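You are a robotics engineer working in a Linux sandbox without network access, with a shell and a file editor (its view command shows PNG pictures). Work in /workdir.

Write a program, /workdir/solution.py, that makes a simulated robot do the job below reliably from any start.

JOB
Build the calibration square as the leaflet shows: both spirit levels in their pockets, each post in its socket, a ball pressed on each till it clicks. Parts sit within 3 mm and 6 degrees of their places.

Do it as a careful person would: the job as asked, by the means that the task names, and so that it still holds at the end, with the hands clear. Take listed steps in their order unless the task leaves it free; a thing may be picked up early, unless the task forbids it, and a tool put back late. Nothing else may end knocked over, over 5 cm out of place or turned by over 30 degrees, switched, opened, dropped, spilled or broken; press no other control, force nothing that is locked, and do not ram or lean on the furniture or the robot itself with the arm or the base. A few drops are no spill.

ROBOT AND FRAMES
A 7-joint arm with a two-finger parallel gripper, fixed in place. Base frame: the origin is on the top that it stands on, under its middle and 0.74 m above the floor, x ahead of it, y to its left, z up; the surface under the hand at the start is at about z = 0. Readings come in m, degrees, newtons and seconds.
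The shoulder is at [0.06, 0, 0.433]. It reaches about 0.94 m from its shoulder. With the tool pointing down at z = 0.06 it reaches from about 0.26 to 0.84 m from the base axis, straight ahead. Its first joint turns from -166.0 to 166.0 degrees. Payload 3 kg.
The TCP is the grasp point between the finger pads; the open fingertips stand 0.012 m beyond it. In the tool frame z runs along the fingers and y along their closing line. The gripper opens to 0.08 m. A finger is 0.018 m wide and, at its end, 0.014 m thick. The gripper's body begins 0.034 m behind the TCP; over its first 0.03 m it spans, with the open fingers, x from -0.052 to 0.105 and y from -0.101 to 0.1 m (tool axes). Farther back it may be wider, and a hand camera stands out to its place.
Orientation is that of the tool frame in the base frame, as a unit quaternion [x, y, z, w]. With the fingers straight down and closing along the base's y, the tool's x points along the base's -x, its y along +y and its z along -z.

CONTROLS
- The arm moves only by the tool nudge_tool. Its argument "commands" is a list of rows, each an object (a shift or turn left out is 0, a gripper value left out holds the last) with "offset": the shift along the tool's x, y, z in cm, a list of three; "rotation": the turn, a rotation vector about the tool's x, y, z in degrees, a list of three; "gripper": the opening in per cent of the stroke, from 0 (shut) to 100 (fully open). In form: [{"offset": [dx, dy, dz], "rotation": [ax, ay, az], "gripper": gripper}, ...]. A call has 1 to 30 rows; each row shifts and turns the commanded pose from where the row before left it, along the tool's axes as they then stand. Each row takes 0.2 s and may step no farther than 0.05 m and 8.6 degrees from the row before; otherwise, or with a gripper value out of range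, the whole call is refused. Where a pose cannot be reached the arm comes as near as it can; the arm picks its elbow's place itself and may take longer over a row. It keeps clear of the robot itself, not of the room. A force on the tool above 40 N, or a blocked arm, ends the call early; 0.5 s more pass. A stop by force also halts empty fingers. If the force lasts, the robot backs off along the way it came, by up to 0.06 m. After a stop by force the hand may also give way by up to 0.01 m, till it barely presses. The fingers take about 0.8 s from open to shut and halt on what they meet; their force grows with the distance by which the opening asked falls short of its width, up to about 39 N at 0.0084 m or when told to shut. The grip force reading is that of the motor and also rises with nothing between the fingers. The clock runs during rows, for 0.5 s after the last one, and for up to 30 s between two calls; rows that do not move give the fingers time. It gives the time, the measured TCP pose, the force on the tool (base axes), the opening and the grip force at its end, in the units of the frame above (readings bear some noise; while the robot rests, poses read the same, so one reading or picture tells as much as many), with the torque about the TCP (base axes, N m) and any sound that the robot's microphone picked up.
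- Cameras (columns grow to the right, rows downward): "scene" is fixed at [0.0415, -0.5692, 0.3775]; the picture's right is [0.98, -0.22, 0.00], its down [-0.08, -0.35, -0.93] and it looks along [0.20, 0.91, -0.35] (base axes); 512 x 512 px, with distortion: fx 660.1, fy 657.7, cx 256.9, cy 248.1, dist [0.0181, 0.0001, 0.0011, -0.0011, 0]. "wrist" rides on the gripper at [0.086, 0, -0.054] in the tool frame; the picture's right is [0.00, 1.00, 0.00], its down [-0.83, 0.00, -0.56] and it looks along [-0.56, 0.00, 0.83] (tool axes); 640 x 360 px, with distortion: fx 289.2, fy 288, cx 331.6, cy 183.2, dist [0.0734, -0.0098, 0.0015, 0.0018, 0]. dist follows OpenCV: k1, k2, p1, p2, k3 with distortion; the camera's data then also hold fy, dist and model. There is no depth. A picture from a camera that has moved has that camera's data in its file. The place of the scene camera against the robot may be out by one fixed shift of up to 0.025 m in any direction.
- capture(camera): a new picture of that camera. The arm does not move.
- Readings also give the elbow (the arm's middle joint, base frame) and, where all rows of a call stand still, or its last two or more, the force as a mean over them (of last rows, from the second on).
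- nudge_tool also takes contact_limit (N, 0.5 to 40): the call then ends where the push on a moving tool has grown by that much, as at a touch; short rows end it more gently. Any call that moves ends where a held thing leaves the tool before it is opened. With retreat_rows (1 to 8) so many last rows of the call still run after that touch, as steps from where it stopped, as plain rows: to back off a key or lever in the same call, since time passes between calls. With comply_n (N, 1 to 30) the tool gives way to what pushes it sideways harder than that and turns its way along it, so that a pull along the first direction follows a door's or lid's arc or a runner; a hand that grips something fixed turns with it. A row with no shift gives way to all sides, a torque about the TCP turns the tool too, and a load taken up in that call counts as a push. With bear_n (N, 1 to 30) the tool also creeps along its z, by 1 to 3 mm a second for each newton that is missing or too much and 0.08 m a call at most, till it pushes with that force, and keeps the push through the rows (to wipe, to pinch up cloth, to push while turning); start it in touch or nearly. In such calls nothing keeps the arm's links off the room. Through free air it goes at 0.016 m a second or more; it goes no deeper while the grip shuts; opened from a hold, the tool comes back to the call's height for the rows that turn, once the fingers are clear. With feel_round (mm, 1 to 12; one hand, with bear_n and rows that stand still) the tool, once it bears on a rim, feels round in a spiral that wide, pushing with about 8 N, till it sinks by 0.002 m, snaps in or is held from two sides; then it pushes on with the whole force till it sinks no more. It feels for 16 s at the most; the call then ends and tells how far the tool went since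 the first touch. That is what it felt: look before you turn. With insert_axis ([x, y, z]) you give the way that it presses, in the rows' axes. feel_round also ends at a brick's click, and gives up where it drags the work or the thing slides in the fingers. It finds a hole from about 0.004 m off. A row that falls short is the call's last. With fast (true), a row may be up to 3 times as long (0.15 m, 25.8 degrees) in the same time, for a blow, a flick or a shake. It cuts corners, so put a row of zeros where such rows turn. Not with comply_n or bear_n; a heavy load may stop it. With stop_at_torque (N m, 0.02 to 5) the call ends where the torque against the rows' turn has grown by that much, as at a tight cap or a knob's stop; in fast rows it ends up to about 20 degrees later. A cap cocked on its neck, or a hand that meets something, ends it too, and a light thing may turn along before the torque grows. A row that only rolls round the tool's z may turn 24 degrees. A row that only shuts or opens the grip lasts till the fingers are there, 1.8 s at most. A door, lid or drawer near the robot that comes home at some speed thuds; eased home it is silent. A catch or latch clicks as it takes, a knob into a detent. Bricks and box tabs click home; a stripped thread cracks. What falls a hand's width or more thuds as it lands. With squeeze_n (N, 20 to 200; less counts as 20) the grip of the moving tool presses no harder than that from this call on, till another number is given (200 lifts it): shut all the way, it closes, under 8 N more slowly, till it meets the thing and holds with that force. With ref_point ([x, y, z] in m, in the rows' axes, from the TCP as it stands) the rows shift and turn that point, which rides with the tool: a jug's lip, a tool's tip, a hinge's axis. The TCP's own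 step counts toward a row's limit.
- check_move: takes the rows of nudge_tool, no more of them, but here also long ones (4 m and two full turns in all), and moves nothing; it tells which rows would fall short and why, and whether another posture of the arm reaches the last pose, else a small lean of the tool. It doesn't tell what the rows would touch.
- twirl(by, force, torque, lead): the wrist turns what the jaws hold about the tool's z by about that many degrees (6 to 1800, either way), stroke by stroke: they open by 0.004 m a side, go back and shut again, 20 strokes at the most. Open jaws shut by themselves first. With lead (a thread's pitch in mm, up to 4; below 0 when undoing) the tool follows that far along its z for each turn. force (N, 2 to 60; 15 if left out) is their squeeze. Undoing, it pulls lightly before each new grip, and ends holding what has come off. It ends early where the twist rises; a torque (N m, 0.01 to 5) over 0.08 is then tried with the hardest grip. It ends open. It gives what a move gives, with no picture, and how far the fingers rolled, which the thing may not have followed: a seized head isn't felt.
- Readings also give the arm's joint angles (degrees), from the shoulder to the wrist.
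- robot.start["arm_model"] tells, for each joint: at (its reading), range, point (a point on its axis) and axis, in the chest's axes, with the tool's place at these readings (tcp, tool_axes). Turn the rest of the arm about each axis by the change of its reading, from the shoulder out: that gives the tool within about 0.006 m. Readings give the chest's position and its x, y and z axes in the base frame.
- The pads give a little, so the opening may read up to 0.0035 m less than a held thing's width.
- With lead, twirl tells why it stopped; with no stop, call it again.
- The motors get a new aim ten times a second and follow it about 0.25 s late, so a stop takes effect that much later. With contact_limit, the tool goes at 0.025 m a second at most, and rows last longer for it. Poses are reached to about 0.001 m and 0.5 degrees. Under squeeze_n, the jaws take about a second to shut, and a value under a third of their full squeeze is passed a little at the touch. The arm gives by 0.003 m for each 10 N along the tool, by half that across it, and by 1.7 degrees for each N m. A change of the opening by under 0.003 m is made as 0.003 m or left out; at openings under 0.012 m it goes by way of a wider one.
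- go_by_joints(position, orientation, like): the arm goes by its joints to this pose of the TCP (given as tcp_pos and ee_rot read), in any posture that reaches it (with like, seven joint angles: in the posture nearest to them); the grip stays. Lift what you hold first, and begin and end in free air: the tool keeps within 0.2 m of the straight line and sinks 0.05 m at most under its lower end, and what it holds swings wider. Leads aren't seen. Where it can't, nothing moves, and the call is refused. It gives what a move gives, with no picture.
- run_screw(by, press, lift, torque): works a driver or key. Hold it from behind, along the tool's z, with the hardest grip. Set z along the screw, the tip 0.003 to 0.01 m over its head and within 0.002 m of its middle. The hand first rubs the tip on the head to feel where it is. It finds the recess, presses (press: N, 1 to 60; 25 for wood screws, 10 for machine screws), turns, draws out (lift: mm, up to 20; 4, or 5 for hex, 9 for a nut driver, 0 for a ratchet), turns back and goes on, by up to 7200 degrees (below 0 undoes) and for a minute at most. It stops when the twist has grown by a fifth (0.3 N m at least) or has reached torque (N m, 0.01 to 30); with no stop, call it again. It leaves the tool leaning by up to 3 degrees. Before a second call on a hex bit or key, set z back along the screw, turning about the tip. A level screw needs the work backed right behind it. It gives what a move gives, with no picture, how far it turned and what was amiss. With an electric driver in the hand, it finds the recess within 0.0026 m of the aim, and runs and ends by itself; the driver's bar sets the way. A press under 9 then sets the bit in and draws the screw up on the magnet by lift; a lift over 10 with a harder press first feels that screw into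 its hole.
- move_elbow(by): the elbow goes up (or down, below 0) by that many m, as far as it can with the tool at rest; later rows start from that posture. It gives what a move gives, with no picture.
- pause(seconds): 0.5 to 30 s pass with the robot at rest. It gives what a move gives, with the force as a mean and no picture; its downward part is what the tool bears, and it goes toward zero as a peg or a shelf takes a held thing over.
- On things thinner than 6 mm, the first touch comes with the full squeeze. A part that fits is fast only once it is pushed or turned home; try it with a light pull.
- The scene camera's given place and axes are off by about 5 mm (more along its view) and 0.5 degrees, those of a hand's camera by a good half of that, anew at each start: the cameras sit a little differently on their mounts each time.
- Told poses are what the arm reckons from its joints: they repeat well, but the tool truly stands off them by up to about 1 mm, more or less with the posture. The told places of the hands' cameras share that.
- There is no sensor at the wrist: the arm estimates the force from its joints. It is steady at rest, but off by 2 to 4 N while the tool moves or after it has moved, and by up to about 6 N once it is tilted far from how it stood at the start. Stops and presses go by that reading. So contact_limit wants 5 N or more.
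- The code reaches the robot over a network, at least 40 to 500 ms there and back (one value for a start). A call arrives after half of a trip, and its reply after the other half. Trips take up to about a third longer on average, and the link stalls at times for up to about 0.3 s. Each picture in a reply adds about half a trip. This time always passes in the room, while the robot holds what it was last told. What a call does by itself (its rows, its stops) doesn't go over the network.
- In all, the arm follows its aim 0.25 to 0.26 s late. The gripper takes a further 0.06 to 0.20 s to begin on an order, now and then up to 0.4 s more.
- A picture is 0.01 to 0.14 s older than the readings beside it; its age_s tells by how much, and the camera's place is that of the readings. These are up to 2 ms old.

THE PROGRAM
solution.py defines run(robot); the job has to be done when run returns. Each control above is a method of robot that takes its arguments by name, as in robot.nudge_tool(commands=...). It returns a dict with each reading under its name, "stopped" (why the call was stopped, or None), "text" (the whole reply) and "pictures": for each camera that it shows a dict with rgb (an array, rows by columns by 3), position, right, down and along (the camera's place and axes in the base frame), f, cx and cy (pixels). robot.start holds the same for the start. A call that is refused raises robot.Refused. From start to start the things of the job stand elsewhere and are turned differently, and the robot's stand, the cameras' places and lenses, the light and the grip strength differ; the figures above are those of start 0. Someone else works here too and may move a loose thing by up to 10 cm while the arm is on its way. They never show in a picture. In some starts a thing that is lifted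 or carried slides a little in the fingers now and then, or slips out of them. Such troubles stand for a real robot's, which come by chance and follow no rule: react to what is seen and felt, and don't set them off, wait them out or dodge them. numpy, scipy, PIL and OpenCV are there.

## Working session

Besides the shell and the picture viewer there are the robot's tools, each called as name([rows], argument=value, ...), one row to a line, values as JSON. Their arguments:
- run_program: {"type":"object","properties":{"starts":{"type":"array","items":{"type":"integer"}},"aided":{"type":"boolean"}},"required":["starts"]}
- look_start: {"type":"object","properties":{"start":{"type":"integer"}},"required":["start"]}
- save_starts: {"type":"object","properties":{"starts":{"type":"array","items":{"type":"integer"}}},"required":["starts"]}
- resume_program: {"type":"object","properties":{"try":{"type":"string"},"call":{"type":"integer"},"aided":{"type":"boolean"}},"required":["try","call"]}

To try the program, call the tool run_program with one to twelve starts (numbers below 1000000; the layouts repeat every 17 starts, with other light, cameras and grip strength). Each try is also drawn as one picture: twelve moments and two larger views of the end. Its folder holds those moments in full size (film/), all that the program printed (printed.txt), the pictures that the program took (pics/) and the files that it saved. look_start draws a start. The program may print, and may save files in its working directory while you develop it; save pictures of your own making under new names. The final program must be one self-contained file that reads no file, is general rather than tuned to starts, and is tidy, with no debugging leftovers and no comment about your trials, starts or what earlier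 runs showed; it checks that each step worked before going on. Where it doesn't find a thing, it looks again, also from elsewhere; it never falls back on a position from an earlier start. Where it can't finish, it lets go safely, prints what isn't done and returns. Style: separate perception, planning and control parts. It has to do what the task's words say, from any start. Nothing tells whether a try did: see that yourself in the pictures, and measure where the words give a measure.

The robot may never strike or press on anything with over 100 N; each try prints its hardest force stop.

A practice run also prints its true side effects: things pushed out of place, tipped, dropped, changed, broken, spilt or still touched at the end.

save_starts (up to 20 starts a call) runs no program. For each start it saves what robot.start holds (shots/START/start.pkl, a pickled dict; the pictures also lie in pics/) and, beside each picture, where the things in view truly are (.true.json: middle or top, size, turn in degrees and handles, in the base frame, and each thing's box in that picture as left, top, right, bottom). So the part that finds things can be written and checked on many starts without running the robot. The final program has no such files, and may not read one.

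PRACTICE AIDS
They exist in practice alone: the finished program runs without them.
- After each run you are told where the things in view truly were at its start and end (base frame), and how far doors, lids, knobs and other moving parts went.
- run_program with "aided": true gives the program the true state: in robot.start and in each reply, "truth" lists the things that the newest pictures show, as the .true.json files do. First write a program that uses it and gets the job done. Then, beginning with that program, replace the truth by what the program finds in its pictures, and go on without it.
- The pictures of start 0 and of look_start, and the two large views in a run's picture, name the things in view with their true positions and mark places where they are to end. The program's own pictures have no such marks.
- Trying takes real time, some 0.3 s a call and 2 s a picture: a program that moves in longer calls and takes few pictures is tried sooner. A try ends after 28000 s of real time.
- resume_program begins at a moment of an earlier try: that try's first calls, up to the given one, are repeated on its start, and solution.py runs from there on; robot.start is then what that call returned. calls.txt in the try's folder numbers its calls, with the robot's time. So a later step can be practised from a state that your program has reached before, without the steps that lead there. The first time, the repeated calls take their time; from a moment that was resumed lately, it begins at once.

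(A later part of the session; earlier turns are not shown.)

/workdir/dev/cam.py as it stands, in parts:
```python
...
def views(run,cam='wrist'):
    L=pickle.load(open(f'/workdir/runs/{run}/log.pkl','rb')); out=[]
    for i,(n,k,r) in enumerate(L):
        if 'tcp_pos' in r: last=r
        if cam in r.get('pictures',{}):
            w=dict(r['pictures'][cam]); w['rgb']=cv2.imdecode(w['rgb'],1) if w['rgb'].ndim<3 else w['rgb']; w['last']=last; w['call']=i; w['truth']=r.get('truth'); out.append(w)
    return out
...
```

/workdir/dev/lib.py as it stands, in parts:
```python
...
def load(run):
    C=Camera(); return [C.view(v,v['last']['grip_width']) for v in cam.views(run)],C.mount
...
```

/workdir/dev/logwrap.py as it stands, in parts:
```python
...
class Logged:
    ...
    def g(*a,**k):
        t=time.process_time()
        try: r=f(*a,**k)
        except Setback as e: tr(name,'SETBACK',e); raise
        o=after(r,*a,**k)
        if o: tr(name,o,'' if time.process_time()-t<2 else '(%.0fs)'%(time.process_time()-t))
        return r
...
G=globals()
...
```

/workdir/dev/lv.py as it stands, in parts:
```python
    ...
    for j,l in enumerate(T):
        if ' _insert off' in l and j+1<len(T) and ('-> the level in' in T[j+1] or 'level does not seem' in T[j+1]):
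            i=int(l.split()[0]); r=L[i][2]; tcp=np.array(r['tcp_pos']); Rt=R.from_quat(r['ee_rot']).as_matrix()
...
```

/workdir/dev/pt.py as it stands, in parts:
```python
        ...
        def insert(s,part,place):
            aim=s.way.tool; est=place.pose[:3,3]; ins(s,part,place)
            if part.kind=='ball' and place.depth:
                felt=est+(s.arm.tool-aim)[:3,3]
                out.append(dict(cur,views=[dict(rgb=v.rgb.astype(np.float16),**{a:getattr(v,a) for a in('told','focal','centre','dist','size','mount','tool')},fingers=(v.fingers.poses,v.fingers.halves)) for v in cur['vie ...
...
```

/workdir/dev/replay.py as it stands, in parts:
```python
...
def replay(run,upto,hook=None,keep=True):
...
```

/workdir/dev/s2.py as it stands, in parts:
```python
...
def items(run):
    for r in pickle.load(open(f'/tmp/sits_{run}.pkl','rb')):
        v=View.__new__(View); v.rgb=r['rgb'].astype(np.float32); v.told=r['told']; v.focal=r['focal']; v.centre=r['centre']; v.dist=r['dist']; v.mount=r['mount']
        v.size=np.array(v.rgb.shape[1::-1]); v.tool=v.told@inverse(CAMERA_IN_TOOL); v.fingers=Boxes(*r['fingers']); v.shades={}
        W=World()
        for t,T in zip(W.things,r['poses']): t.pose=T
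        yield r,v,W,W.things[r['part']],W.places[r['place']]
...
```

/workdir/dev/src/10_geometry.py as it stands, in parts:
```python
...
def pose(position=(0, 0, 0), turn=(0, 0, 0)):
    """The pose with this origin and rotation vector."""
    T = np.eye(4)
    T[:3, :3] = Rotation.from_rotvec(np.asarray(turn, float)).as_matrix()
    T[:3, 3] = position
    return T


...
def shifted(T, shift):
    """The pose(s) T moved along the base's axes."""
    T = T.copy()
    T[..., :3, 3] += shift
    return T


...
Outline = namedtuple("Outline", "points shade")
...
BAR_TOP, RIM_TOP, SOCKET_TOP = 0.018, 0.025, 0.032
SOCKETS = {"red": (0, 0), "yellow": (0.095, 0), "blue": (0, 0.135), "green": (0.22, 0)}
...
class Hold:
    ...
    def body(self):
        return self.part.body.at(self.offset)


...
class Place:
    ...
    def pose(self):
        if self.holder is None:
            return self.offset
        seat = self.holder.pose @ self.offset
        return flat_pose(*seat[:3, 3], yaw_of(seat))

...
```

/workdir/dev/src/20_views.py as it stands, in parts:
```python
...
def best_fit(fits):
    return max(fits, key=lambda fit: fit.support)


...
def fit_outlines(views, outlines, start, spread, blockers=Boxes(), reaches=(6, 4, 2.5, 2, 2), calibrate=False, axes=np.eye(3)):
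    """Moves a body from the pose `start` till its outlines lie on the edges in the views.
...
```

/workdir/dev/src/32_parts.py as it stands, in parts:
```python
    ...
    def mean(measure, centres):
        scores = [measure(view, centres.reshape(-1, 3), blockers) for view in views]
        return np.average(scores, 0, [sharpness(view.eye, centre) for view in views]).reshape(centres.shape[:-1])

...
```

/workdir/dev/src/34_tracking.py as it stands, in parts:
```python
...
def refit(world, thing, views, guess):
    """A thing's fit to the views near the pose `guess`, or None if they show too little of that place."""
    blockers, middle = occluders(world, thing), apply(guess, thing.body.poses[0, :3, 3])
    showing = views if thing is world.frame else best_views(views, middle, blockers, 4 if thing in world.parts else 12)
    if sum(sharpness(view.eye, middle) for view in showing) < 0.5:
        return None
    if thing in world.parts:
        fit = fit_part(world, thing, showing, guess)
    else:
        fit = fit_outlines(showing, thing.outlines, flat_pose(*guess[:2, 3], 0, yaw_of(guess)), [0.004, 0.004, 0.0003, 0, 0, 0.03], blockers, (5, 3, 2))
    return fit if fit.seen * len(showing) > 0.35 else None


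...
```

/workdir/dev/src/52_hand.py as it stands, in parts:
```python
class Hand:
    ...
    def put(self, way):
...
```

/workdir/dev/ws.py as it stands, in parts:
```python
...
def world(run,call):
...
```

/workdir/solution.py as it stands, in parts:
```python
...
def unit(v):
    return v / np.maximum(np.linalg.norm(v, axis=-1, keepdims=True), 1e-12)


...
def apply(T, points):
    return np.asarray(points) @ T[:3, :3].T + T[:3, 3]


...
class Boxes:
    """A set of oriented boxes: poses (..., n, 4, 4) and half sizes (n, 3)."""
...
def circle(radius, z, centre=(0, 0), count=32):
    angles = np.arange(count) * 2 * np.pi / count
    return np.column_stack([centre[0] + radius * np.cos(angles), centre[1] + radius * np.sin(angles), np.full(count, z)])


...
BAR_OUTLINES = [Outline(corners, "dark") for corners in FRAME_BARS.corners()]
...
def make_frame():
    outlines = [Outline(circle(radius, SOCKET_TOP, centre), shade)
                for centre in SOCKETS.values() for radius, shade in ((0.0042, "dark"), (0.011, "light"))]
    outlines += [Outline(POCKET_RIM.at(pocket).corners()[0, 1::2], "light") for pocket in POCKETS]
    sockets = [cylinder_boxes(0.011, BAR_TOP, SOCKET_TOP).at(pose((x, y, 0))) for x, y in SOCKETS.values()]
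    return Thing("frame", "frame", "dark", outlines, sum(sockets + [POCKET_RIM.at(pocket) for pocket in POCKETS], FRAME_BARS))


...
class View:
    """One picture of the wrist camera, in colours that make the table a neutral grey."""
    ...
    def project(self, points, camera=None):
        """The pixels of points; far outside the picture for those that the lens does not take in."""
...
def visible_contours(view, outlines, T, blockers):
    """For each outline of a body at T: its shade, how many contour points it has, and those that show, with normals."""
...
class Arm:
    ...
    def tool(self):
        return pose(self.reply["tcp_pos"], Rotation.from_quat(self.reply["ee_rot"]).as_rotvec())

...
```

```bash
cd /workdir/dev; sed -n 1,234p src/20_views.py; cat replay.py
```

```text
# =============================================================================================
# Perception
# =============================================================================================

WHITE = 160.0
# The least and the most hue, in degrees, and saturation of each colour.
COLOURS = {"red": (-12, 20, 0.43, 1), "yellow": (36, 56, 0.56, 1), "lime": (58, 86, 0.17, 1), "green": (95, 160, 0.4, 1),
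           "blue": (203, 235, 0.43, 1), "wood": (20, 44, 0.2, 0.58)}
SHADES = {
    "light": lambda r, g, b: (r + g + b) / 3,
    "dark": lambda r, g, b: -(r + g + b) / 3,
    "red": lambda r, g, b: r - 1.3 * g + 0.3 * b,
    "green": lambda r, g, b: g - np.maximum(r, b),
    "blue": lambda r, g, b: b - (r + g) / 2,
    "yellow": lambda r, g, b: np.maximum(np.minimum((r + g) / 2, 3 * r - 2.4 * g) - 1.5 * b, 0),
    "lime": lambda r, g, b: g - b,
    "wood": lambda r, g, b: r - b,
}
MOUNT_SPREAD = np.array([0.004] * 3 + [0.007] * 3)
EDGE_CONTRAST = 3.5

Fit = namedtuple("Fit", "pose support seen")


class Camera:
    """What the pictures tell of the wrist camera: its error on its mount, and the colour it gives to the table."""

    def __init__(self):
        self.mount = np.zeros(6)
        self.whites = []

    def view(self, picture, opening):
        rgb = picture["rgb"].astype(np.float32)
        brightness = rgb.sum(2)
        self.whites.append(np.median(rgb[brightness >= np.percentile(brightness, 70)], axis=0))
        tint = np.median(self.whites / np.mean(self.whites, axis=1, keepdims=True), axis=0)
        return View(picture, rgb * (WHITE / tint / np.median(np.mean(self.whites, axis=1))), self.mount, opening)


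class View:
    """One picture of the wrist camera, in colours that make the table a neutral grey."""

    def __init__(self, picture, rgb, mount, opening):
        self.rgb = rgb.astype(np.float32)
        self.told = np.eye(4)
        self.told[:3, :3] = np.column_stack([picture[axis] for axis in ("right", "down", "along")])
        self.told[:3, 3] = picture["position"]
        self.focal = np.array([picture["f"], picture.get("fy", picture["f"])])
        self.centre = np.array([picture["cx"], picture["cy"]])
        self.dist = np.asarray(picture.get("dist", np.zeros(5)), float)
        self.size = np.array(self.rgb.shape[1::-1])
        self.mount = mount
        self.tool = self.told @ inverse(CAMERA_IN_TOOL)
        self.fingers = finger_boxes(opening).at(self.tool)
        self.shades = {}

    @property
    def camera(self):
        return self.told @ pose(self.mount[:3], self.mount[3:])

    @property
    def eye(self):
        return self.camera[:3, 3]

    def from_tool(self, tool):
        """What the camera would take in with the tool at another pose; it has no picture of its own."""
        view = copy(self)
        view.tool, view.told, view.fingers = tool, tool @ CAMERA_IN_TOOL, self.fingers.at(tool @ inverse(self.tool))
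        return view

    def past(self, hold):
        """This view, with a held part counted among what hides the table."""
        view = copy(self)
        view.fingers = self.fingers + (hold.body.at(self.tool) if hold else Boxes())
        return view

    def project(self, points, camera=None):
        """The pixels of points; far outside the picture for those that the lens does not take in."""
        camera = self.camera if camera is None else camera
        local = (points - camera[:3, 3]) @ camera[:3, :3]
        depth = np.maximum(local[..., 2], 1e-3)
        x, y = np.clip(local[..., 0] / depth, -1.6, 1.6), np.clip(local[..., 1] / depth, -1.6, 1.6)
        k1, k2, p1, p2, k3 = self.dist
        r2 = x * x + y * y
        radial = 1 + r2 * (k1 + r2 * (k2 + r2 * k3))
        bent = np.stack([x * radial + 2 * p1 * x * y + p2 * (r2 + 2 * x * x),
                         y * radial + p1 * (r2 + 2 * y * y) + 2 * p2 * x * y], axis=-1)
        return np.where(local[..., 2:] > 1e-3, bent * self.focal + self.centre, -1e3)

    def rays(self, pixels):
        matrix = np.array([[self.focal[0], 0, self.centre[0]], [0, self.focal[1], self.centre[1]], [0, 0, 1]])
        flat = cv2.undistortPoints(np.asarray(pixels, float).reshape(-1, 1, 2), matrix, self.dist).reshape(-1, 2)
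        return unit(np.column_stack([flat, np.ones(len(flat))]) @ self.camera[:3, :3].T)

    def on_plane(self, pixels, z):
        rays, eye = self.rays(pixels), self.eye
        return eye + rays * ((z - eye[2]) / np.minimum(rays[:, 2], -1e-3))[:, None]

    def in_picture(self, pixels, border=3):
        return ((pixels > border) & (pixels < self.size - 1 - border)).all(-1)

    def sees(self, points, blockers=Boxes(), border=3):
        seen = self.in_picture(self.project(points), border)
        seen[seen] = ~(blockers + self.fingers.grown(0.0008)).hide(self.eye, points[seen])
        return seen

    def shade(self, name):
        """A grey picture in which things of the named kind are brighter than what surrounds them."""
        if name not in self.shades:
            self.shades[name] = SHADES[name](*np.moveaxis(self.rgb, 2, 0)).astype(np.float32)
        return self.shades[name]

    def mask(self, colour):
        """1 where the picture has the named colour, else 0."""
        if ("mask", colour) not in self.shades:
            hue, saturation, value = cv2.split(cv2.cvtColor(cv2.GaussianBlur(self.rgb, (0, 0), 0.7), cv2.COLOR_RGB2HSV))
            first, last, palest, deepest = COLOURS[colour]
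            match = ((hue - first) % 360 < last - first) & (saturation > palest) & (saturation <= deepest)
            self.shades["mask", colour] = (match & (value > 0.13 * WHITE)).astype(np.float32)
        return self.shades["mask", colour]


def best_fit(fits):
    return max(fits, key=lambda fit: fit.support)


def sample(image, pixels):
    """The image's values at these pixels, of any shape (..., 2)."""
    flat = pixels.reshape(-1, 2).astype(np.float32)
    padded = np.vstack([flat, np.zeros((-len(flat) % 1024 or 1024 * (not len(flat)), 2), np.float32)])
    values = cv2.remap(image, padded.reshape(-1, 1024, 2), None, cv2.INTER_LINEAR, borderMode=cv2.BORDER_REPLICATE)
    return values.reshape((-1,) + image.shape[2:])[:len(flat)].reshape(pixels.shape[:-1] + image.shape[2:])


def contour(view, points, T, spacing=2.0):
    """Points on the silhouette of a convex body at T, in the body's axes, and their outward normals in the picture."""
    local = apply(inverse(view.camera) @ T, points)
    if local[:, 2].min() < 0.01:
        return np.zeros((0, 3)), np.zeros((0, 2))
    flat = local[:, :2] / local[:, 2:] * view.focal
    ring = cv2.convexHull(flat.astype(np.float32), returnPoints=False)[:, 0]
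    ring = np.append(ring, ring[0])
    run = np.append(0, np.cumsum(np.linalg.norm(np.diff(flat[ring], axis=0), axis=1)))
    count = int(np.clip(run[-1] / spacing, 12, 160))
    stops = (np.arange(count) + 0.5) * run[-1] / count
    here, before, after = (np.column_stack([np.interp(stops + step, run, points[ring, k], period=run[-1]) for k in range(3)])
                           for step in (0, -0.7, 0.7))
    along = unit(view.project(apply(T, after)) - view.project(apply(T, before)))
    return here, np.column_stack([along[:, 1], -along[:, 0]])


def edge_offsets(view, shade, pixels, normals, reach):
    """How far along its normal each pixel lies from the best edge within `reach`, and that edge's contrast."""
    steps = np.arange(-reach - 1, reach + 1.01, 0.5)
    across = pixels[:, None] + steps[:, None] * normals[:, None]
    aside = normals[:, None, ::-1] * (0.7, -0.7)
    image = view.rgb if shade == "any" else view.shade(shade)
    profile = (sample(image, across - aside) + sample(image, across) + sample(image, across + aside)) / 3
    fall = profile[:, :-3] - profile[:, 3:]
    fall = np.sqrt((fall ** 2).mean(2)) if shade == "any" else fall
    middles = steps[:-3] + 0.75
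    peaks = (fall[:, 1:-1] >= fall[:, :-2]) & (fall[:, 1:-1] > fall[:, 2:])
    merit = np.where(peaks, fall[:, 1:-1], 0) / (1 + (middles[1:-1] / reach) ** 2)
    rows, best = np.arange(len(pixels)), merit.argmax(1) + 1
    left, top, right = fall[rows, best - 1], fall[rows, best], fall[rows, best + 1]
    fraction = np.clip(0.5 * (left - right) / np.minimum(left - 2 * top + right, -1e-6), -0.5, 0.5)
    return middles[best] + 0.5 * fraction, np.where(peaks[rows, best - 1], top, 0)


def visible_contours(view, outlines, T, blockers):
    """For each outline of a body at T: its shade, how many contour points it has, and those that show, with normals."""
    covered = []
    for outline in outlines:
        points, normals = contour(view, outline.points, T)
        pixels = view.project(apply(T, points))
        own = np.ones(len(points), bool)
        for corners, outward in covered:
            own &= ((pixels[:, None] - corners) * outward).sum(2).max(1) > 1.0
        if view.in_picture(pixels).any():
            covered.append((pixels, normals))
        shown = own & view.sees(apply(T, points), blockers)
        yield outline.shade, own.sum(), points[shown], normals[shown]


def fit_outlines(views, outlines, start, spread, blockers=Boxes(), reaches=(6, 4, 2.5, 2, 2), calibrate=False, axes=np.eye(3)):
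    """Moves a body from the pose `start` till its outlines lie on the edges in the views.

    `spread` tells how far it may well be from there: shifts along and turns about `axes`. With
    `calibrate` the camera's mount is fitted too. The support is the share of the visible outline
    that has an edge under it; `seen` is the share of the outline that is visible.
    """
    mount = views[0].mount
    scale = np.concatenate([spread, MOUNT_SPREAD if calibrate else np.zeros(6), [0.4]])
    state = np.concatenate([np.zeros(6), mount, [0.0]])
    free = np.flatnonzero(scale)

    def body(s):
        return displaced(start, np.concatenate([axes @ s[:3], axes @ s[3:6]]))

    def misses(s):
        T, error = body(s), pose(s[6:9], s[9:12])
        return np.concatenate([((view.project(apply(T, points), view.told @ error) - found) * normals).sum(1) + s[12]
                               for view, points, found, normals in edges])

    support = seen = 0.0
    for reach in reaches:
        T, edges, contrasts, total = body(state), [], [], 0
        for view in views:
            rows = []
            for shade, count, points, normals in visible_contours(view, outlines, T, blockers):
                total += count
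                if len(points):
                    pixels = view.project(apply(T, points))
                    offsets, contrast = edge_offsets(view, shade, pixels, normals, reach)
                    rows.append((points, pixels + offsets[:, None] * normals, normals))
                    contrasts.append(contrast)
            if rows:
                edges.append((view, *map(np.vstack, zip(*rows))))
        if sum(map(len, contrasts)) < 10:
            return Fit(start, 0.0, 0.0)
        contrast = np.concatenate(contrasts)
        trust = np.clip((contrast - EDGE_CONTRAST / 2) / (2 * EDGE_CONTRAST), 0, 1)
        for _ in range(3):
            miss = misses(state)
            slopes = np.column_stack([(misses(state + 1e-3 * scale[k] * np.eye(13)[k]) - miss) / 1e-3 for k in free])
            weight = trust / (1 + (miss / (reach / 4)) ** 2)
            normal = slopes.T @ (slopes * weight[:, None]) + np.eye(len(free))
            state[free] -= scale[free] * np.linalg.solve(normal, slopes.T @ (weight * miss) + state[free] / scale[free])
            mount[:] = state[6:12]
        support = float(np.mean((np.abs(misses(state)) < 1.0) & (contrast > EDGE_CONTRAST)))
        seen = len(contrast) / total
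    return Fit(body(state), support, seen)


# replay(run, upto): runs the try's own solution.py on its logged replies; returns the namespace, the Job, and all views by call
import pickle,cv2,numpy as np,re,sys,io,contextlib
class Stop(BaseException): pass
class Rob:
    class Refused(Exception): pass
    def __init__(s,L,upto): s.L=L; s.i=0; s.upto=upto; s.start=s.dec(L[0][2])
    def dec(s,r):
        for p in r.get('pictures',{}).values():
            if p['rgb'].ndim<3: p['rgb']=cv2.imdecode(p['rgb'],1)
        return r
    def __getattr__(s,n):
        def call(**k):
            s.i+=1
            if s.i>s.upto or s.i>=len(s.L): raise Stop
            m,kk,r=s.L[s.i]
            assert m==n,(s.i,m,n)
            if 'refused' in r: raise s.Refused(r['refused'])
            return s.dec(r)
        return call
def replay(run,upto,hook=None,keep=True):
    src=open(f'/workdir/runs/{run}/solution.py').read().split('import pickle, time, traceback')[0]
    G={'__name__':'__main__'}; exec(compile(src,'sol','exec'),G)
    L=pickle.load(open(f'/workdir/runs/{run}/log.pkl','rb')); R=Rob(L,upto); V={}
    look=G['Arm'].look
    def lk(s):
        v=look(s)
        if keep: V[R.i]=v
        v.truth=L[R.i][2].get('truth'); return v
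    G['Arm'].look=lk
    if hook: hook(G,R)
    J=G['Job'](R)
    try: J.run()
    except Stop: pass
    return G,J,V,L
```

```bash
cd /workdir/dev; cat > fp0.py <<'E'
# dataset of frame tracking at puts
import sys,pickle,numpy as np,io,contextlib,os
from replay import *
os.makedirs('fp',exist_ok=True)
for run in sys.argv[1:]:
    if os.path.exists(f'fp/{run}.pkl'): continue
    T=open(f'/workdir/runs/{run}/trace.txt').read().splitlines()
    ends=[int(l.split()[0]) for l in T if 'put done' in l and ('-> the level' in l or l.strip().split('(')[0].strip().endswith('post') and 'ball' not in l)]
    recs=[]
    def hook(G,R):
        look=G['Arm'].look
        def lk(s):
            v=look(s); v.call=R.i; v.raw=R.L[R.i][2]['pictures']['wrist']; return v
        G['Arm'].look=lk
        track=G['track']; put=G['Hand'].put; cur={}
        def tk(w,t,views):
            f=track(w,t,views)
            if t is w.frame and cur:
                b=G['occluders'](w,t)
                cur['steps'].append(dict(start=t.pose.copy(),fit=f.pose,sup=f.support,blk=(b.poses,b.halves),off=w.hold.offset.copy(),mid=w.hold.part.body.poses[0,:3,3]))
                v=views[-1]; raw={k:x for k,x in v.raw.items() if k!='rgb'}; raw['png']=cv2.imencode('.png',v.raw['rgb'])[1]
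                cur['views'].append(dict(raw=raw,gain=v.rgb.mean((0,1))/v.raw['rgb'].mean((0,1)),mount=v.mount.copy(),fingers=(v.fingers.poses,v.fingers.halves),call=v.call,truth=v.truth))
            return f
        def pt(s,way):
            cur.clear()
            if way.place.holder is s.world.frame: cur.update(run=run,name=way.hold.part.name,kind=way.hold.part.kind,place=way.place.offset.copy(),steps=[],views=[])
            try: put(s,way)
            finally:
                if cur and len(cur['steps'])==3: recs.append(dict(cur))
                cur.clear()
        G['track']=tk; G['Hand'].put=pt
    try:
        with contextlib.redirect_stdout(io.StringIO()): G,J,V,L=replay(run,max(ends)+1,hook,keep=False)
    except AssertionError as e: print(run,'diverged',e); L=pickle.load(open(f'/workdir/runs/{run}/log.pkl','rb'))
    for r in recs:
        c=r['views'][-1]['call']; r['after']=[x[2].get('truth') for x in L[c+1:c+12]]
    pickle.dump(recs,open(f'fp/{run}.pkl','wb')); print(run,len(recs),flush=True)
E
A=$(ls ../runs | grep -E "^(027|028|031|032)_"); A="032_start116 031_start99 026_start65 027_start82 $A"; echo $A | tr ' ' '\n' | awk '!s[$0]++' > fplist.txt
(awk 'NR%2==1' fplist.txt | OMP_NUM_THREADS=1 xargs python fp0.py > o1.txt 2>&1 &) ; (awk 'NR%2==0' fplist.txt | OMP_NUM_THREADS=1 xargs python fp0.py > o2.txt 2>&1 &) ; sleep 200; cat o1.txt o2.txt
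```

```text
032_start116 6
026_start65 6
027_start76 6
027_start78 6
027_start80 6
031_start99 7
027_start82 7
027_start77 6
027_start79 6
```

```bash
cd /workdir/dev; cat > fp1.py <<'E'
import sys,pickle,glob,cv2,numpy as np
sys.path.insert(0,'/workdir')
from solution import *
np.set_printoptions(precision=1,suppress=True,linewidth=170)
def load(f):
    out=[]
    for r in pickle.load(open(f,'rb')):
        vs=[]
        for d in r['views']:
            v=View(d['raw'],cv2.imdecode(d['raw']['png'],1)*d['gain'],d['mount'].copy(),.08); v.fingers=Boxes(*d['fingers']); vs.append(v)
        r['V']=vs; r['blk']=Boxes(*r['steps'][-1]['blk']); r['tilt']=np.degrees(np.arcsin(vs[-1].tool[2,0]))
        tcp=vs[-1].tool[:3,3]; nm=r['name']
        def near(tr):
            c=[t for t in tr or [] if t['name']==nm and np.linalg.norm(np.array(t['centre'])-tcp)<.09]
            return min(c,key=lambda t:np.linalg.norm(np.array(t['centre'])-tcp)) if c else None
        a=near(r['views'][-1]['truth']); bs=[b for b in map(near,r['after']) if b and b['tilt']<=1 and abs(b['centre'][2]-{'spirit level':.026,'red post':.044,'green post':.054,'yellow post':.064,'blue post':.074}[nm])<.0011]
        r['true']=None if not(a and bs) else (np.array(a['centre'])-bs[-1]['centre'])[:2]
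        r['held']=None if not a else np.array(a['centre'][:2])
        out.append(r)
    return out
def miss(r,T):
    v=r['V'][-1]; s=r['steps'][-1]; fw=unit(v.tool[:2,0]); sd=np.array([-fw[1],fw[0]])
    m=(apply(v.tool@s['off'],s['mid'])-apply(T@r['place'],s['mid']))[:2]-(r['true'] if r['true'] is not None else 0)
    return np.array([m@fw,m@sd])*1e3
def draw(r,T,outl,k=-1,z=2):
    v=r['V'][k]; im=cv2.resize(np.clip(v.rgb[...,::-1]*1.3,0,255).astype(np.uint8),None,fx=z,fy=z,interpolation=cv2.INTER_CUBIC)
    for sh,_,p,n in visible_contours(v,outl,T,r['blk']):
        for q in v.project(apply(T,p))[::2] if len(p) else []: cv2.circle(im,tuple(((q+.5)*z-.5).round().astype(int)),1,(0,0,255),-1)
    return im
if __name__=='__main__':
    ims=[]
    for run in ('032_start116','031_start99'):
        r=load(f'fp/{run}.pkl')[1]; ims.append(draw(r,r['steps'][-1]['fit'],make_frame().outlines+BAR_OUTLINES)[200:620,100:1200])
    cv2.imwrite('a.png',np.vstack(ims))
E
OMP_NUM_THREADS=1 python fp1.py
```

```text
(no output)
```

View /workdir/dev/a.png

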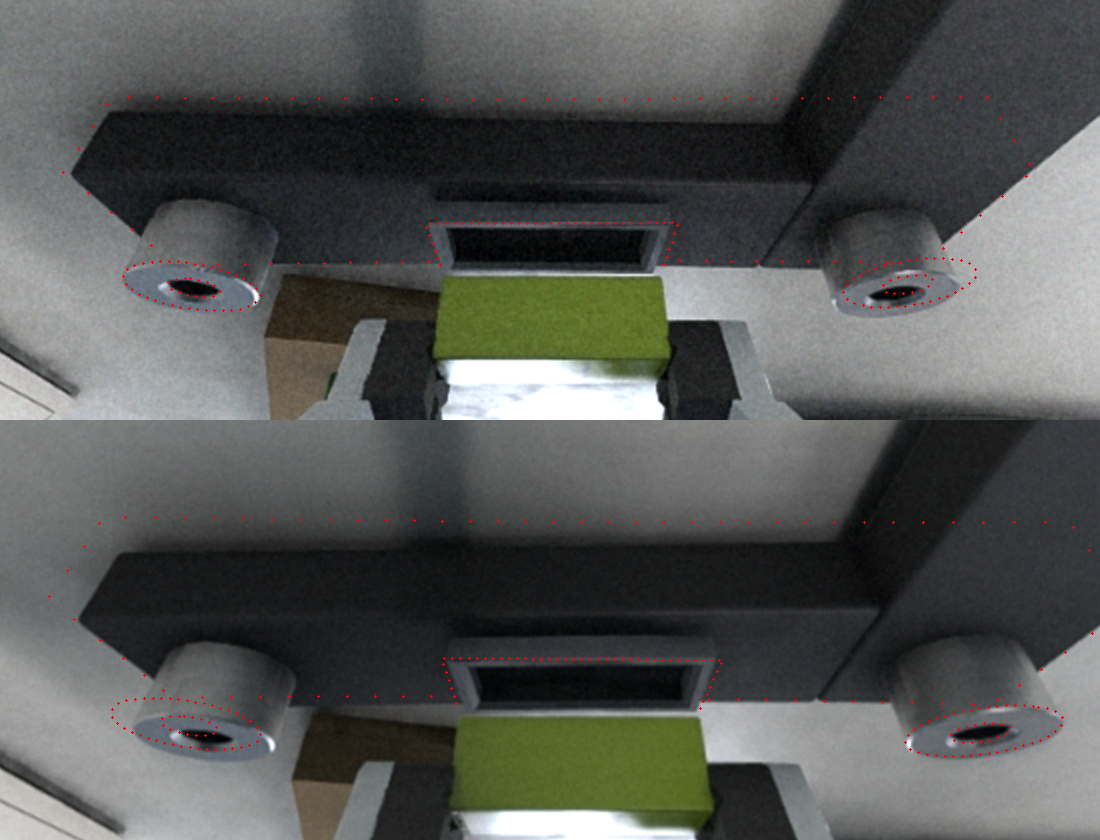

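```bash
cd /workdir/dev; cat > fp2.py <<'E'
from fp1 import *
F=make_frame().outlines
holes=[o for o in F if o.shade=='dark']; rings=[o for o in F[:8] if o.shade=='light']; rims=F[8:]
cyl=[Outline(np.vstack([circle(.011,BAR_TOP,c),circle(.011,SOCKET_TOP,c)]),'light') for c in SOCKETS.values()]
SP=[.003,.003,.001,0,0,.05]; RE=(7,4,2.5,2)
def seq(step):
    def f(r):
        T=r['steps'][0]['start']
        for k in range(3): fit=step(r['V'][:k+1],T,r['blk']); T=fit.pose
        return fit
    return f
def two(vs,T,b):
    a=fit_outlines(vs,BAR_OUTLINES,T,SP,b,(9,5,3)); return fit_outlines(vs,F+BAR_OUTLINES,a.pose,SP,b,(3,2.5,2))
def two2(vs,T,b):
    a=fit_outlines(vs,BAR_OUTLINES,T,SP,b,(9,5,3)); return fit_outlines(vs,F,a.pose,SP,b,(2.5,2))
V={'old':seq(lambda vs,T,b:fit_outlines(vs,F,T,SP,b,RE)),
   'joint':seq(lambda vs,T,b:fit_outlines(vs,F+BAR_OUTLINES,T,SP,b,RE)),
   'bars':seq(lambda vs,T,b:fit_outlines(vs,BAR_OUTLINES,T,SP,b,RE)),
   'two':seq(two),'two2':seq(two2)}
if __name__=='__main__':
    res=[]
    for f in sorted(glob.glob('fp/*.pkl'))[int(sys.argv[1])::2]:
        for r in load(f):
            fits={k:g(r) for k,g in V.items()}
            res.append(dict(run=r['run'],call=r['views'][-1]['call'],kind=r['kind'],tilt=r['tilt'],ok=r['true'] is not None,m={k:miss(r,x.pose) for k,x in fits.items()},s={k:x.support for k,x in fits.items()}))
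    pickle.dump(res,open(f'fpres{sys.argv[1]}.pkl','wb'))
E
cat > fp3.py <<'E'
import pickle,numpy as np
np.set_printoptions(precision=1,suppress=True,linewidth=170)
R=sum([pickle.load(open(f'fpres{k}.pkl','rb')) for k in (0,1)],[]); K=list(R[0]['m'])
for kind in ('level','post'):
  for lo,hi in ((-40,-12),(-12,-4),(-4,12),(12,60)):
    S=[r for r in R if r['kind']==kind and lo<=r['tilt']<hi and r['ok']]
    if S: print(kind,lo,hi,len(S),' | '.join('%s %s±%s s%.2f'%(k,np.mean([r['m'][k] for r in S],0),np.std([r['m'][k] for r in S],0),np.mean([r['s'][k] for r in S])) for k in K))
for r in R:
    M=np.array(list(r['m'].values()))
    if np.abs(M-np.median(M,0)).max()>1.6: print(r['run'],r['call'],r['kind'],'%.0f'%r['tilt'],r['ok'],' '.join('%s %s %.2f'%(k,r['m'][k],r['s'][k]) for k in K))
E
sleep 560; cat o1.txt o2.txt | wc -l; wc -l fplist.txt; grep -v " [0-9]$" o1.txt o2.txt
```

```text
34
49 fplist.txt
```

```bash
cd /workdir/dev; for i in $(seq 50); do pgrep -f fp0.py >/dev/null || break; sleep 10; done; ls fp | wc -l; grep -v " [0-9]$" o1.txt o2.txt; pgrep -f fp0.py
```

```text
49
```

```bash
cd /workdir/dev; export OMP_NUM_THREADS=1; time (python fp2.py 0 & python fp2.py 1; wait); python fp3.py
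```

```text
level -40 -12 5 old [-0.6  0.4]±[1.  0.7] s0.35 | joint [0.4 0.6]±[0.3 0.6] s0.44 | bars [2.8 0.6]±[1.4 0.6] s0.54 | two [2.4 0.5]±[1.5 0.6] s0.35 | two2 [1.8 0.4]±[1.  0.7] s0.24
level -12 -4 11 old [-0.3  0.1]±[1.1 0.5] s0.56 | joint [0.1 0.1]±[0.4 0.5] s0.60 | bars [1.  0.1]±[1.7 0.6] s0.66 | two [0.5 0.1]±[1.4 0.5] s0.55 | two2 [0.7 0.1]±[1.3 0.5] s0.48
level -4 12 66 old [0.5 0. ]±[0.8 0.5] s0.79 | joint [ 0.4 -0. ]±[0.7 0.5] s0.78 | bars [ 0.8 -0.1]±[1.  0.5] s0.87 | two [ 0.4 -0. ]±[0.8 0.5] s0.76 | two2 [ 0.4 -0. ]±[0.8 0.5] s0.74
level 12 60 14 old [0.2 0.1]±[1.  0.6] s0.79 | joint [0.3 0.1]±[1.  0.6] s0.76 | bars [0.6 0.1]±[1.2 0.6] s0.79 | two [0.4 0.1]±[1.1 0.6] s0.74 | two2 [0.3 0.1]±[1.1 0.6] s0.75
post -40 -12 9 old [-2.9  0.2]±[1.  0.3] s0.60 | joint [-2.7  0.2]±[1.  0.3] s0.60 | bars [-1.5 -0. ]±[1.8 0.9] s0.62 | two [-1.7  0. ]±[2.  0.5] s0.54 | two2 [-1.6 -0.2]±[2.4 0.7] s0.49
post -12 -4 9 old [-1.5 -0.1]±[1.1 0.4] s0.67 | joint [-1.4 -0. ]±[1.2 0.4] s0.63 | bars [-1.2 -0.1]±[2.8 0.4] s0.72 | two [-1.9 -0.1]±[3.5 0.6] s0.56 | two2 [-2.3 -0.3]±[3.3 0.6] s0.58
post -4 12 127 old [-0.7 -0.1]±[0.8 0.5] s0.75 | joint [-0.7 -0.1]±[0.9 0.5] s0.69 | bars [-0.2 -0.2]±[1.5 0.8] s0.78 | two [-0.5 -0.1]±[1.2 0.6] s0.66 | two2 [-0.6 -0.1]±[1.1 0.6] s0.70
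post 12 60 46 old [-0.5 -0.1]±[0.7 0.5] s0.81 | joint [-0.4 -0. ]±[0.7 0.5] s0.76 | bars [ 0.2 -0.1]±[1.  0.7] s0.78 | two [-0.2 -0.1]±[0.9 0.6] s0.73 | two2 [-0.4 -0.1]±[1.  0.5] s0.77
026_start65 108 level -15 True old [ 0.3 -0.7] 0.32 joint [ 0.1 -0.4] 0.45 bars [ 3.5 -0.2] 0.57 two [ 3.7 -0.4] 0.28 two2 [ 2.2 -0.4] 0.22
026_start65 143 level -19 True old [-2.2  1.4] 0.42 joint [0.  1.4] 0.43 bars [0.1 1.6] 0.57 two [0.1 1.4] 0.44 two2 [0.4 1.4] 0.32
026_start65 169 post 8 True old [-1.2  0.6] 0.57 joint [0.8 1.4] 0.55 bars [0.5 1.7] 0.89 two [0.9 1.5] 0.54 two2 [-1.1  0.7] 0.55
027_start79 145 post 16 True old [-0.7  0.6] 0.85 joint [-0.7  0.6] 0.82 bars [1.5 0.6] 0.80 two [1.8 0.6] 0.66 two2 [1.7 0.5] 0.53
027_start81 142 post 13 True old [-2.2  0.3] 0.80 joint [-2.3  0.3] 0.70 bars [-0.5  1.4] 0.49 two [-2.3  0.3] 0.71 two2 [-2.1  0.3] 0.80
027_start83 89 level -8 True old [0.5 0.4] 0.44 joint [0.5 0.4] 0.50 bars [2.4 0.5] 0.20 two [0.6 0.7] 0.43 two2 [0.8 0.7] 0.38
027_start85 191 post 2 True old [-0.7  0.1] 0.78 joint [-0.7  0.1] 0.70 bars [ 1.2 -0.1] 0.70 two [-0.5  0.1] 0.68 two2 [0.2 0.2] 0.66
027_start85 346 post -44 True old [0.5 0.4] 0.49 joint [-1.   0.4] 0.57 bars [-0.5  1.3] 0.71 two [-0.8  0.5] 0.54 two2 [-3.1  1.5] 0.46
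027_start87 106 post 1 True old [-0.4 -0.7] 0.76 joint [-0.5 -0.7] 0.70 bars [ 2.2 -0.5] 0.81 two [ 2.2 -0.7] 0.43 two2 [-0.2 -0.7] 0.60
027_start87 193 post 15 True old [-0.7 -0.4] 0.72 joint [-0.7 -0.3] 0.55 bars [ 1.  -1.2] 0.54 two [ 0.7 -1.2] 0.41 two2 [-0.6 -0.6] 0.59
028_start89 120 post 10 True old [-0.3 -0. ] 0.73 joint [-0.4  0.1] 0.58 bars [ 1.5 -1.3] 0.62 two [-0.3  0.1] 0.59 two2 [-0.3  0.1] 0.66
028_start95 245 post 0 True old [-0.1 -0.3] 0.88 joint [-0.1 -0.4] 0.85 bars [ 3.9 -0.1] 0.61 two [5.2 1. ] 0.42 two2 [5.3 0.3] 0.30
028_start97 201 post 1 True old [-0.  -0.6] 0.79 joint [-0.  -0.6] 0.72 bars [ 3.  -0.5] 0.67 two [ 2.8 -0.2] 0.38 two2 [ 2.8 -0.6] 0.44
031_start101 118 post 9 True old [ 0.1 -0.3] 0.69 joint [-0.1 -0. ] 0.64 bars [ 3.5 -2.1] 0.65 two [ 1.4 -0.7] 0.41 two2 [ 0.1 -0.2] 0.69
031_start103 164 post 1 True old [-1.2 -0.8] 0.77 joint [-1.4 -0.6] 0.71 bars [ 0.8 -0.7] 0.77 two [-0.9 -0.6] 0.66 two2 [-0.9 -0.7] 0.66
031_start105 250 post 20 True old [-0.  -0.7] 0.73 joint [-0.  -0.7] 0.66 bars [ 2.4 -0.8] 0.64 two [ 0.5 -0.5] 0.62 two2 [ 0.5 -0.5] 0.64
031_start107 279 level -0 True old [0.8 0.2] 0.67 joint [0.5 0. ] 0.71 bars [ 2.6 -0. ] 0.87 two [ 0.7 -0. ] 0.66 two2 [1.2 0. ] 0.50
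031_start109 121 level 9 True old [0.4 0.3] 0.89 joint [0.1 0.2] 0.86 bars [-0.   0.3] 0.95 two [-1.9  0.2] 0.56 two2 [-1.2  0.3] 0.49
031_start99 57 level -14 True old [-1.1  0.4] 0.35 joint [0.5 0.5] 0.41 bars [3.7 0.6] 0.59 two [3.9 0.4] 0.28 two2 [2.7 0.1] 0.20
031_start99 92 level -19 False old [-0.6  0.3] 0.35 joint [2.4 0.6] 0.44 bars [2.7 0.7] 0.64 two [4.7 0.5] 0.30 two2 [2.6 0.6] 0.38
031_start99 241 post 9 True old [-1.2 -0.3] 0.58 joint [-1.  -0.3] 0.55 bars [0.5 0.8] 0.80 two [0.7 0.4] 0.48 two2 [-1.2 -0.3] 0.54
031_start99 274 post 1 True old [-2.3  0.2] 0.83 joint [-2.3  0.2] 0.72 bars [-4.7 -0.4] 0.81 two [-2.3  0.2] 0.72 two2 [-2.3  0.1] 0.82
031_start99 305 post -0 True old [-2.   0.2] 0.75 joint [-1.5  0.2] 0.69 bars [-4.8 -2.5] 0.68 two [-2.8 -0.8] 0.64 two2 [-2.6 -0.2] 0.74
032_start108 317 level 1 True old [-0.8  0.2] 0.64 joint [-0.8  0.2] 0.62 bars [1.4 0.3] 0.80 two [-0.5  0.2] 0.60 two2 [-0.3  0.2] 0.49
032_start108 346 post 9 True old [-1.4  0.3] 0.66 joint [-1.3  0.2] 0.58 bars [-0.  -1.5] 0.66 two [-0.3 -0.8] 0.45 two2 [-1.4  0.2] 0.63
032_start111 49 level 8 True old [-0.2 -0.5] 0.80 joint [-0.2 -0.6] 0.82 bars [ 2.1 -0.8] 0.86 two [-0.1 -0.7] 0.59 two2 [ 1.  -0.7] 0.31
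032_start113 178 post 20 True old [0.2 0.3] 0.85 joint [0.2 0.2] 0.85 bars [2.3 0.2] 0.84 two [0.4 0.4] 0.73 two2 [2.6 0.2] 0.55
032_start115 155 post -7 True old [-2.   0.5] 0.65 joint [-2.   0.5] 0.64 bars [-0.   0.3] 0.67 two [-2.   0.5] 0.64 two2 [-1.7  0.4] 0.51
032_start115 182 post -15 True old [-2.8 -0.1] 0.64 joint [-2.7 -0.1] 0.62 bars [ 1.4 -2.1] 0.71 two [-0.3 -1.2] 0.28 two2 [ 2.3 -2. ] 0.11
032_start119 220 post 9 True old [-1.9  0.1] 0.70 joint [-1.9  0. ] 0.68 bars [ 0.1 -2.3] 0.62 two [-1.9  0. ] 0.68 two2 [-1.9  0. ] 0.69
027_start78 85 level 0 True old [ 0.1 -0.4] 0.70 joint [ 0.1 -0.4] 0.71 bars [ 2.3 -0.4] 0.90 two [ 0.1 -0.4] 0.72 two2 [ 0.5 -0.5] 0.60
027_start82 57 level -8 True old [-0.2 -0.2] 0.36 joint [0.1 0.2] 0.45 bars [ 1.7 -0.4] 0.38 two [0.5 0.1] 0.43 two2 [ 2.3 -0.1] 0.27
027_start82 91 level -19 True old [0.4 0.7] 0.34 joint [0.9 0.7] 0.43 bars [3.2 0.5] 0.43 two [1.1 0.7] 0.43 two2 [0.8 1. ] 0.23
027_start82 148 post 1 True old [-1.   0.1] 0.83 joint [-0.9  0.1] 0.78 bars [0.3 2.5] 0.73 two [0.5 2.9] 0.52 two2 [0.5 2.6] 0.38
027_start84 130 post 9 True old [ 0.3 -0.1] 0.78 joint [ 0.3 -0. ] 0.65 bars [ 2.  -1.1] 0.69 two [ 0.4 -0. ] 0.65 two2 [ 0.6 -0.1] 0.64
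027_start86 188 post 16 True old [-0.9 -0.8] 0.74 joint [-0.8 -0.7] 0.61 bars [ 1.3 -2. ] 0.58 two [ 1.6 -1.9] 0.45 two2 [-0.5 -0.8] 0.64
028_start68 424 post -65 True old [ 2.8 -0.1] 0.41 joint [ 2.7 -0.1] 0.41 bars [-0.4  0.2] 0.59 two [1.3 0.2] 0.36 two2 [1.6 0.4] 0.35
028_start92 150 post -20 True old [-2.4  0.2] 0.61 joint [-2.1  0. ] 0.56 bars [ 0.9 -0.2] 0.63 two [ 2.5 -0.5] 0.46 two2 [ 2.1 -0.5] 0.39
028_start96 142 post 15 True old [-0.5  0.2] 0.74 joint [-0.5  0.2] 0.75 bars [ 1.8 -0.4] 0.77 two [ 1.4 -0.3] 0.56 two2 [ 1.2 -0.4] 0.48
031_start104 196 post 15 True old [-0.4  0.1] 0.76 joint [-0.3  0.3] 0.55 bars [ 1.9 -1. ] 0.59 two [0.1 0.1] 0.43 two2 [-0.3  0.1] 0.68
031_start106 85 level -8 True old [-2.5  0.8] 0.49 joint [-0.7  0.5] 0.50 bars [0.1 1.1] 0.54 two [-0.6  0.5] 0.51 two2 [-0.5  0.5] 0.51
031_start106 116 post 10 True old [0.1 0.1] 0.83 joint [0.2 0.1] 0.68 bars [ 1.8 -0.9] 0.66 two [0.2 0.1] 0.67 two2 [0.3 0.1] 0.77
031_start108 152 post -9 True old [-3.   0.4] 0.74 joint [-3.   0.5] 0.72 bars [-8.7 -0.7] 0.80 two [-11.3  -1.4] 0.54 two2 [-11.2  -1.3] 0.54
031_start98 113 post -6 True old [-1.6  0.2] 0.71 joint [-1.6  0.3] 0.67 bars [0.8 0.3] 0.64 two [-1.5  0.4] 0.66 two2 [-1.2  0.4] 0.61
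031_start98 140 post -15 True old [-2.5  0.8] 0.65 joint [-2.5  0.8] 0.58 bars [-0.7 -0.7] 0.69 two [-0.8  0.2] 0.44 two2 [-0.6 -0.4] 0.46
032_start112 189 level -9 True old [1.  0.2] 0.63 joint [0.6 0. ] 0.73 bars [5.4 0. ] 0.75 two [ 4.7 -0. ] 0.37 two2 [ 4.2 -0. ] 0.25
032_start114 136 post 7 True old [-1.2  0.4] 0.79 joint [-1.3  0.6] 0.78 bars [0.9 2.8] 0.73 two [0.8 3. ] 0.45 two2 [0.7 2.4] 0.35
032_start116 59 level -15 True old [-0.5  0.4] 0.33 joint [0.7 0.7] 0.45 bars [3.4 0.4] 0.55 two [3.1 0.4] 0.34 two2 [ 2.7 -0. ] 0.25
032_start116 94 level -19 False old [-0.3 -0. ] 0.45 joint [ 2.2 -0.4] 0.49 bars [ 2.5 -0.3] 0.65 two [ 2.2 -0.4] 0.49 two2 [ 2.2 -0.4] 0.41
032_start116 219 post 0 True old [ 0. -0.] 0.78 joint [ 0.  -0.1] 0.73 bars [ 5.2 -1. ] 0.58 two [3.6 1. ] 0.47 two2 [3.7 0.7] 0.46
real	5m57.078s
user	11m34.988s
sys	0m0.383s
```

```bash
cd /workdir/dev; export OMP_NUM_THREADS=1; cat > fp4.py <<'E'
from fp2 import *
def mk(depth,rad=.0042):
    o=[Outline(circle(radius,z,c),sh) for c in SOCKETS.values() for radius,z,sh in ((rad,SOCKET_TOP-depth,'dark'),(.011,SOCKET_TOP,'light'))]
    return o+rims+BAR_OUTLINES
def multi(o):
    def step(vs,T,b):
        fw=unit(vs[-1].tool[:3,0]*(1,1,0))
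        fs=[fit_outlines(vs,o,shifted(T,d*fw),SP,b,RE) for d in ((0,.003,-.003) if len(vs)==1 else (0,))]
        return best_fit(fs)
    return seq(step)
V={'d0':seq(lambda vs,T,b:fit_outlines(vs,mk(0),T,SP,b,RE)),'d1':seq(lambda vs,T,b:fit_outlines(vs,mk(.001),T,SP,b,RE)),'d2':seq(lambda vs,T,b:fit_outlines(vs,mk(.002),T,SP,b,RE)),'m2':multi(mk(.002))}
res=[]; n=0
for f in sorted(glob.glob('fp/*.pkl'))[int(sys.argv[1])::2]:
    for r in load(f):
        n+=1
        if r['tilt']>-4 and n%5: continue
        fits={k:g(r) for k,g in V.items()}
        res.append(dict(run=r['run'],call=r['views'][-1]['call'],kind=r['kind'],tilt=r['tilt'],ok=r['true'] is not None,m={k:miss(r,x.pose) for k,x in fits.items()},s={k:x.support for k,x in fits.items()}))
pickle.dump(res,open(f'fpres{sys.argv[1]}.pkl','wb'))
E
time (python fp4.py 0 & python fp4.py 1; wait); echo 'for r in R:
    if not r["ok"]: print("NOTRUTH",r["run"],r["call"],r["kind"]," ".join("%s %s %.2f"%(k,r["m"][k],r["s"][k]) for k in K))' >> fp3.py; python fp3.py
```

```text
level -40 -12 5 d0 [0.4 0.6]±[0.3 0.6] s0.44 | d1 [0.6 0.6]±[0.4 0.6] s0.39 | d2 [0.6 0.6]±[0.5 0.6] s0.35 | m2 [-0.2  0.6]±[1.4 0.6] s0.36
level -12 -4 11 d0 [0.1 0.1]±[0.4 0.5] s0.60 | d1 [-0.1  0.1]±[1.  0.5] s0.57 | d2 [-0.2  0.1]±[1.  0.5] s0.52 | m2 [-0.2  0.1]±[1.  0.5] s0.52
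level -4 12 10 d0 [0.4 0. ]±[0.9 0.3] s0.77 | d1 [0.5 0. ]±[1.  0.3] s0.76 | d2 [0.5 0. ]±[1.  0.3] s0.73 | m2 [0.5 0. ]±[1.  0.3] s0.73
level 12 60 5 d0 [-0.1  0.5]±[0.2 0.4] s0.71 | d1 [-0.2  0.5]±[0.2 0.4] s0.71 | d2 [-0.2  0.5]±[0.2 0.4] s0.66 | m2 [-0.2  0.5]±[0.2 0.4] s0.66
post -40 -12 9 d0 [-2.7  0.2]±[1.  0.3] s0.60 | d1 [-2.6  0.2]±[1.  0.3] s0.56 | d2 [-2.4  0.2]±[1.1 0.3] s0.51 | m2 [-2.4  0.2]±[1.1 0.2] s0.52
post -12 -4 9 d0 [-1.4 -0. ]±[1.2 0.4] s0.63 | d1 [-1.3 -0. ]±[1.3 0.5] s0.61 | d2 [-1.2  0. ]±[1.4 0.4] s0.55 | m2 [-1.2  0. ]±[1.4 0.4] s0.55
post -4 12 22 d0 [-0.7 -0. ]±[0.7 0.5] s0.73 | d1 [-0.6 -0. ]±[0.7 0.5] s0.72 | d2 [-0.6 -0.1]±[0.8 0.5] s0.70 | m2 [-0.6 -0.1]±[0.8 0.5] s0.70
post 12 60 10 d0 [-0.3  0.1]±[0.4 0.3] s0.74 | d1 [-0.2  0.1]±[0.4 0.3] s0.74 | d2 [-0.2  0.1]±[0.4 0.3] s0.73 | m2 [-0.2  0.1]±[0.4 0.3] s0.73
026_start65 143 level -19 True d0 [0.  1.4] 0.43 d1 [0.2 1.5] 0.37 d2 [0.1 1.5] 0.34 m2 [-1.9  1.5] 0.38
028_start91 553 post -42 True d0 [ 2.4 -0.5] 0.51 d1 [ 1.3 -0.1] 0.52 d2 [ 1.3 -0.6] 0.48 m2 [-1.4 -0.8] 0.50
031_start99 57 level -14 True d0 [0.5 0.5] 0.41 d1 [0.7 0.4] 0.40 d2 [0.6 0.5] 0.31 m2 [-1.7  0.6] 0.32
031_start99 92 level -19 False d0 [2.4 0.6] 0.44 d1 [0.8 0.7] 0.30 d2 [0.7 0.5] 0.28 m2 [0.7 0.5] 0.28
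031_start106 85 level -8 True d0 [-0.7  0.5] 0.50 d1 [-2.4  0.7] 0.49 d2 [-2.4  0.6] 0.45 m2 [-2.4  0.6] 0.45
NOTRUTH 031_start99 92 level d0 [2.4 0.6] 0.44 d1 [0.8 0.7] 0.30 d2 [0.7 0.5] 0.28 m2 [0.7 0.5] 0.28
NOTRUTH 032_start116 94 level d0 [ 2.2 -0.4] 0.49 d1 [ 2.4 -0.4] 0.40 d2 [ 2.4 -0.3] 0.40 m2 [ 1.1 -0.2] 0.41
real	2m11.016s
user	4m16.608s
sys	0m0.317s
```

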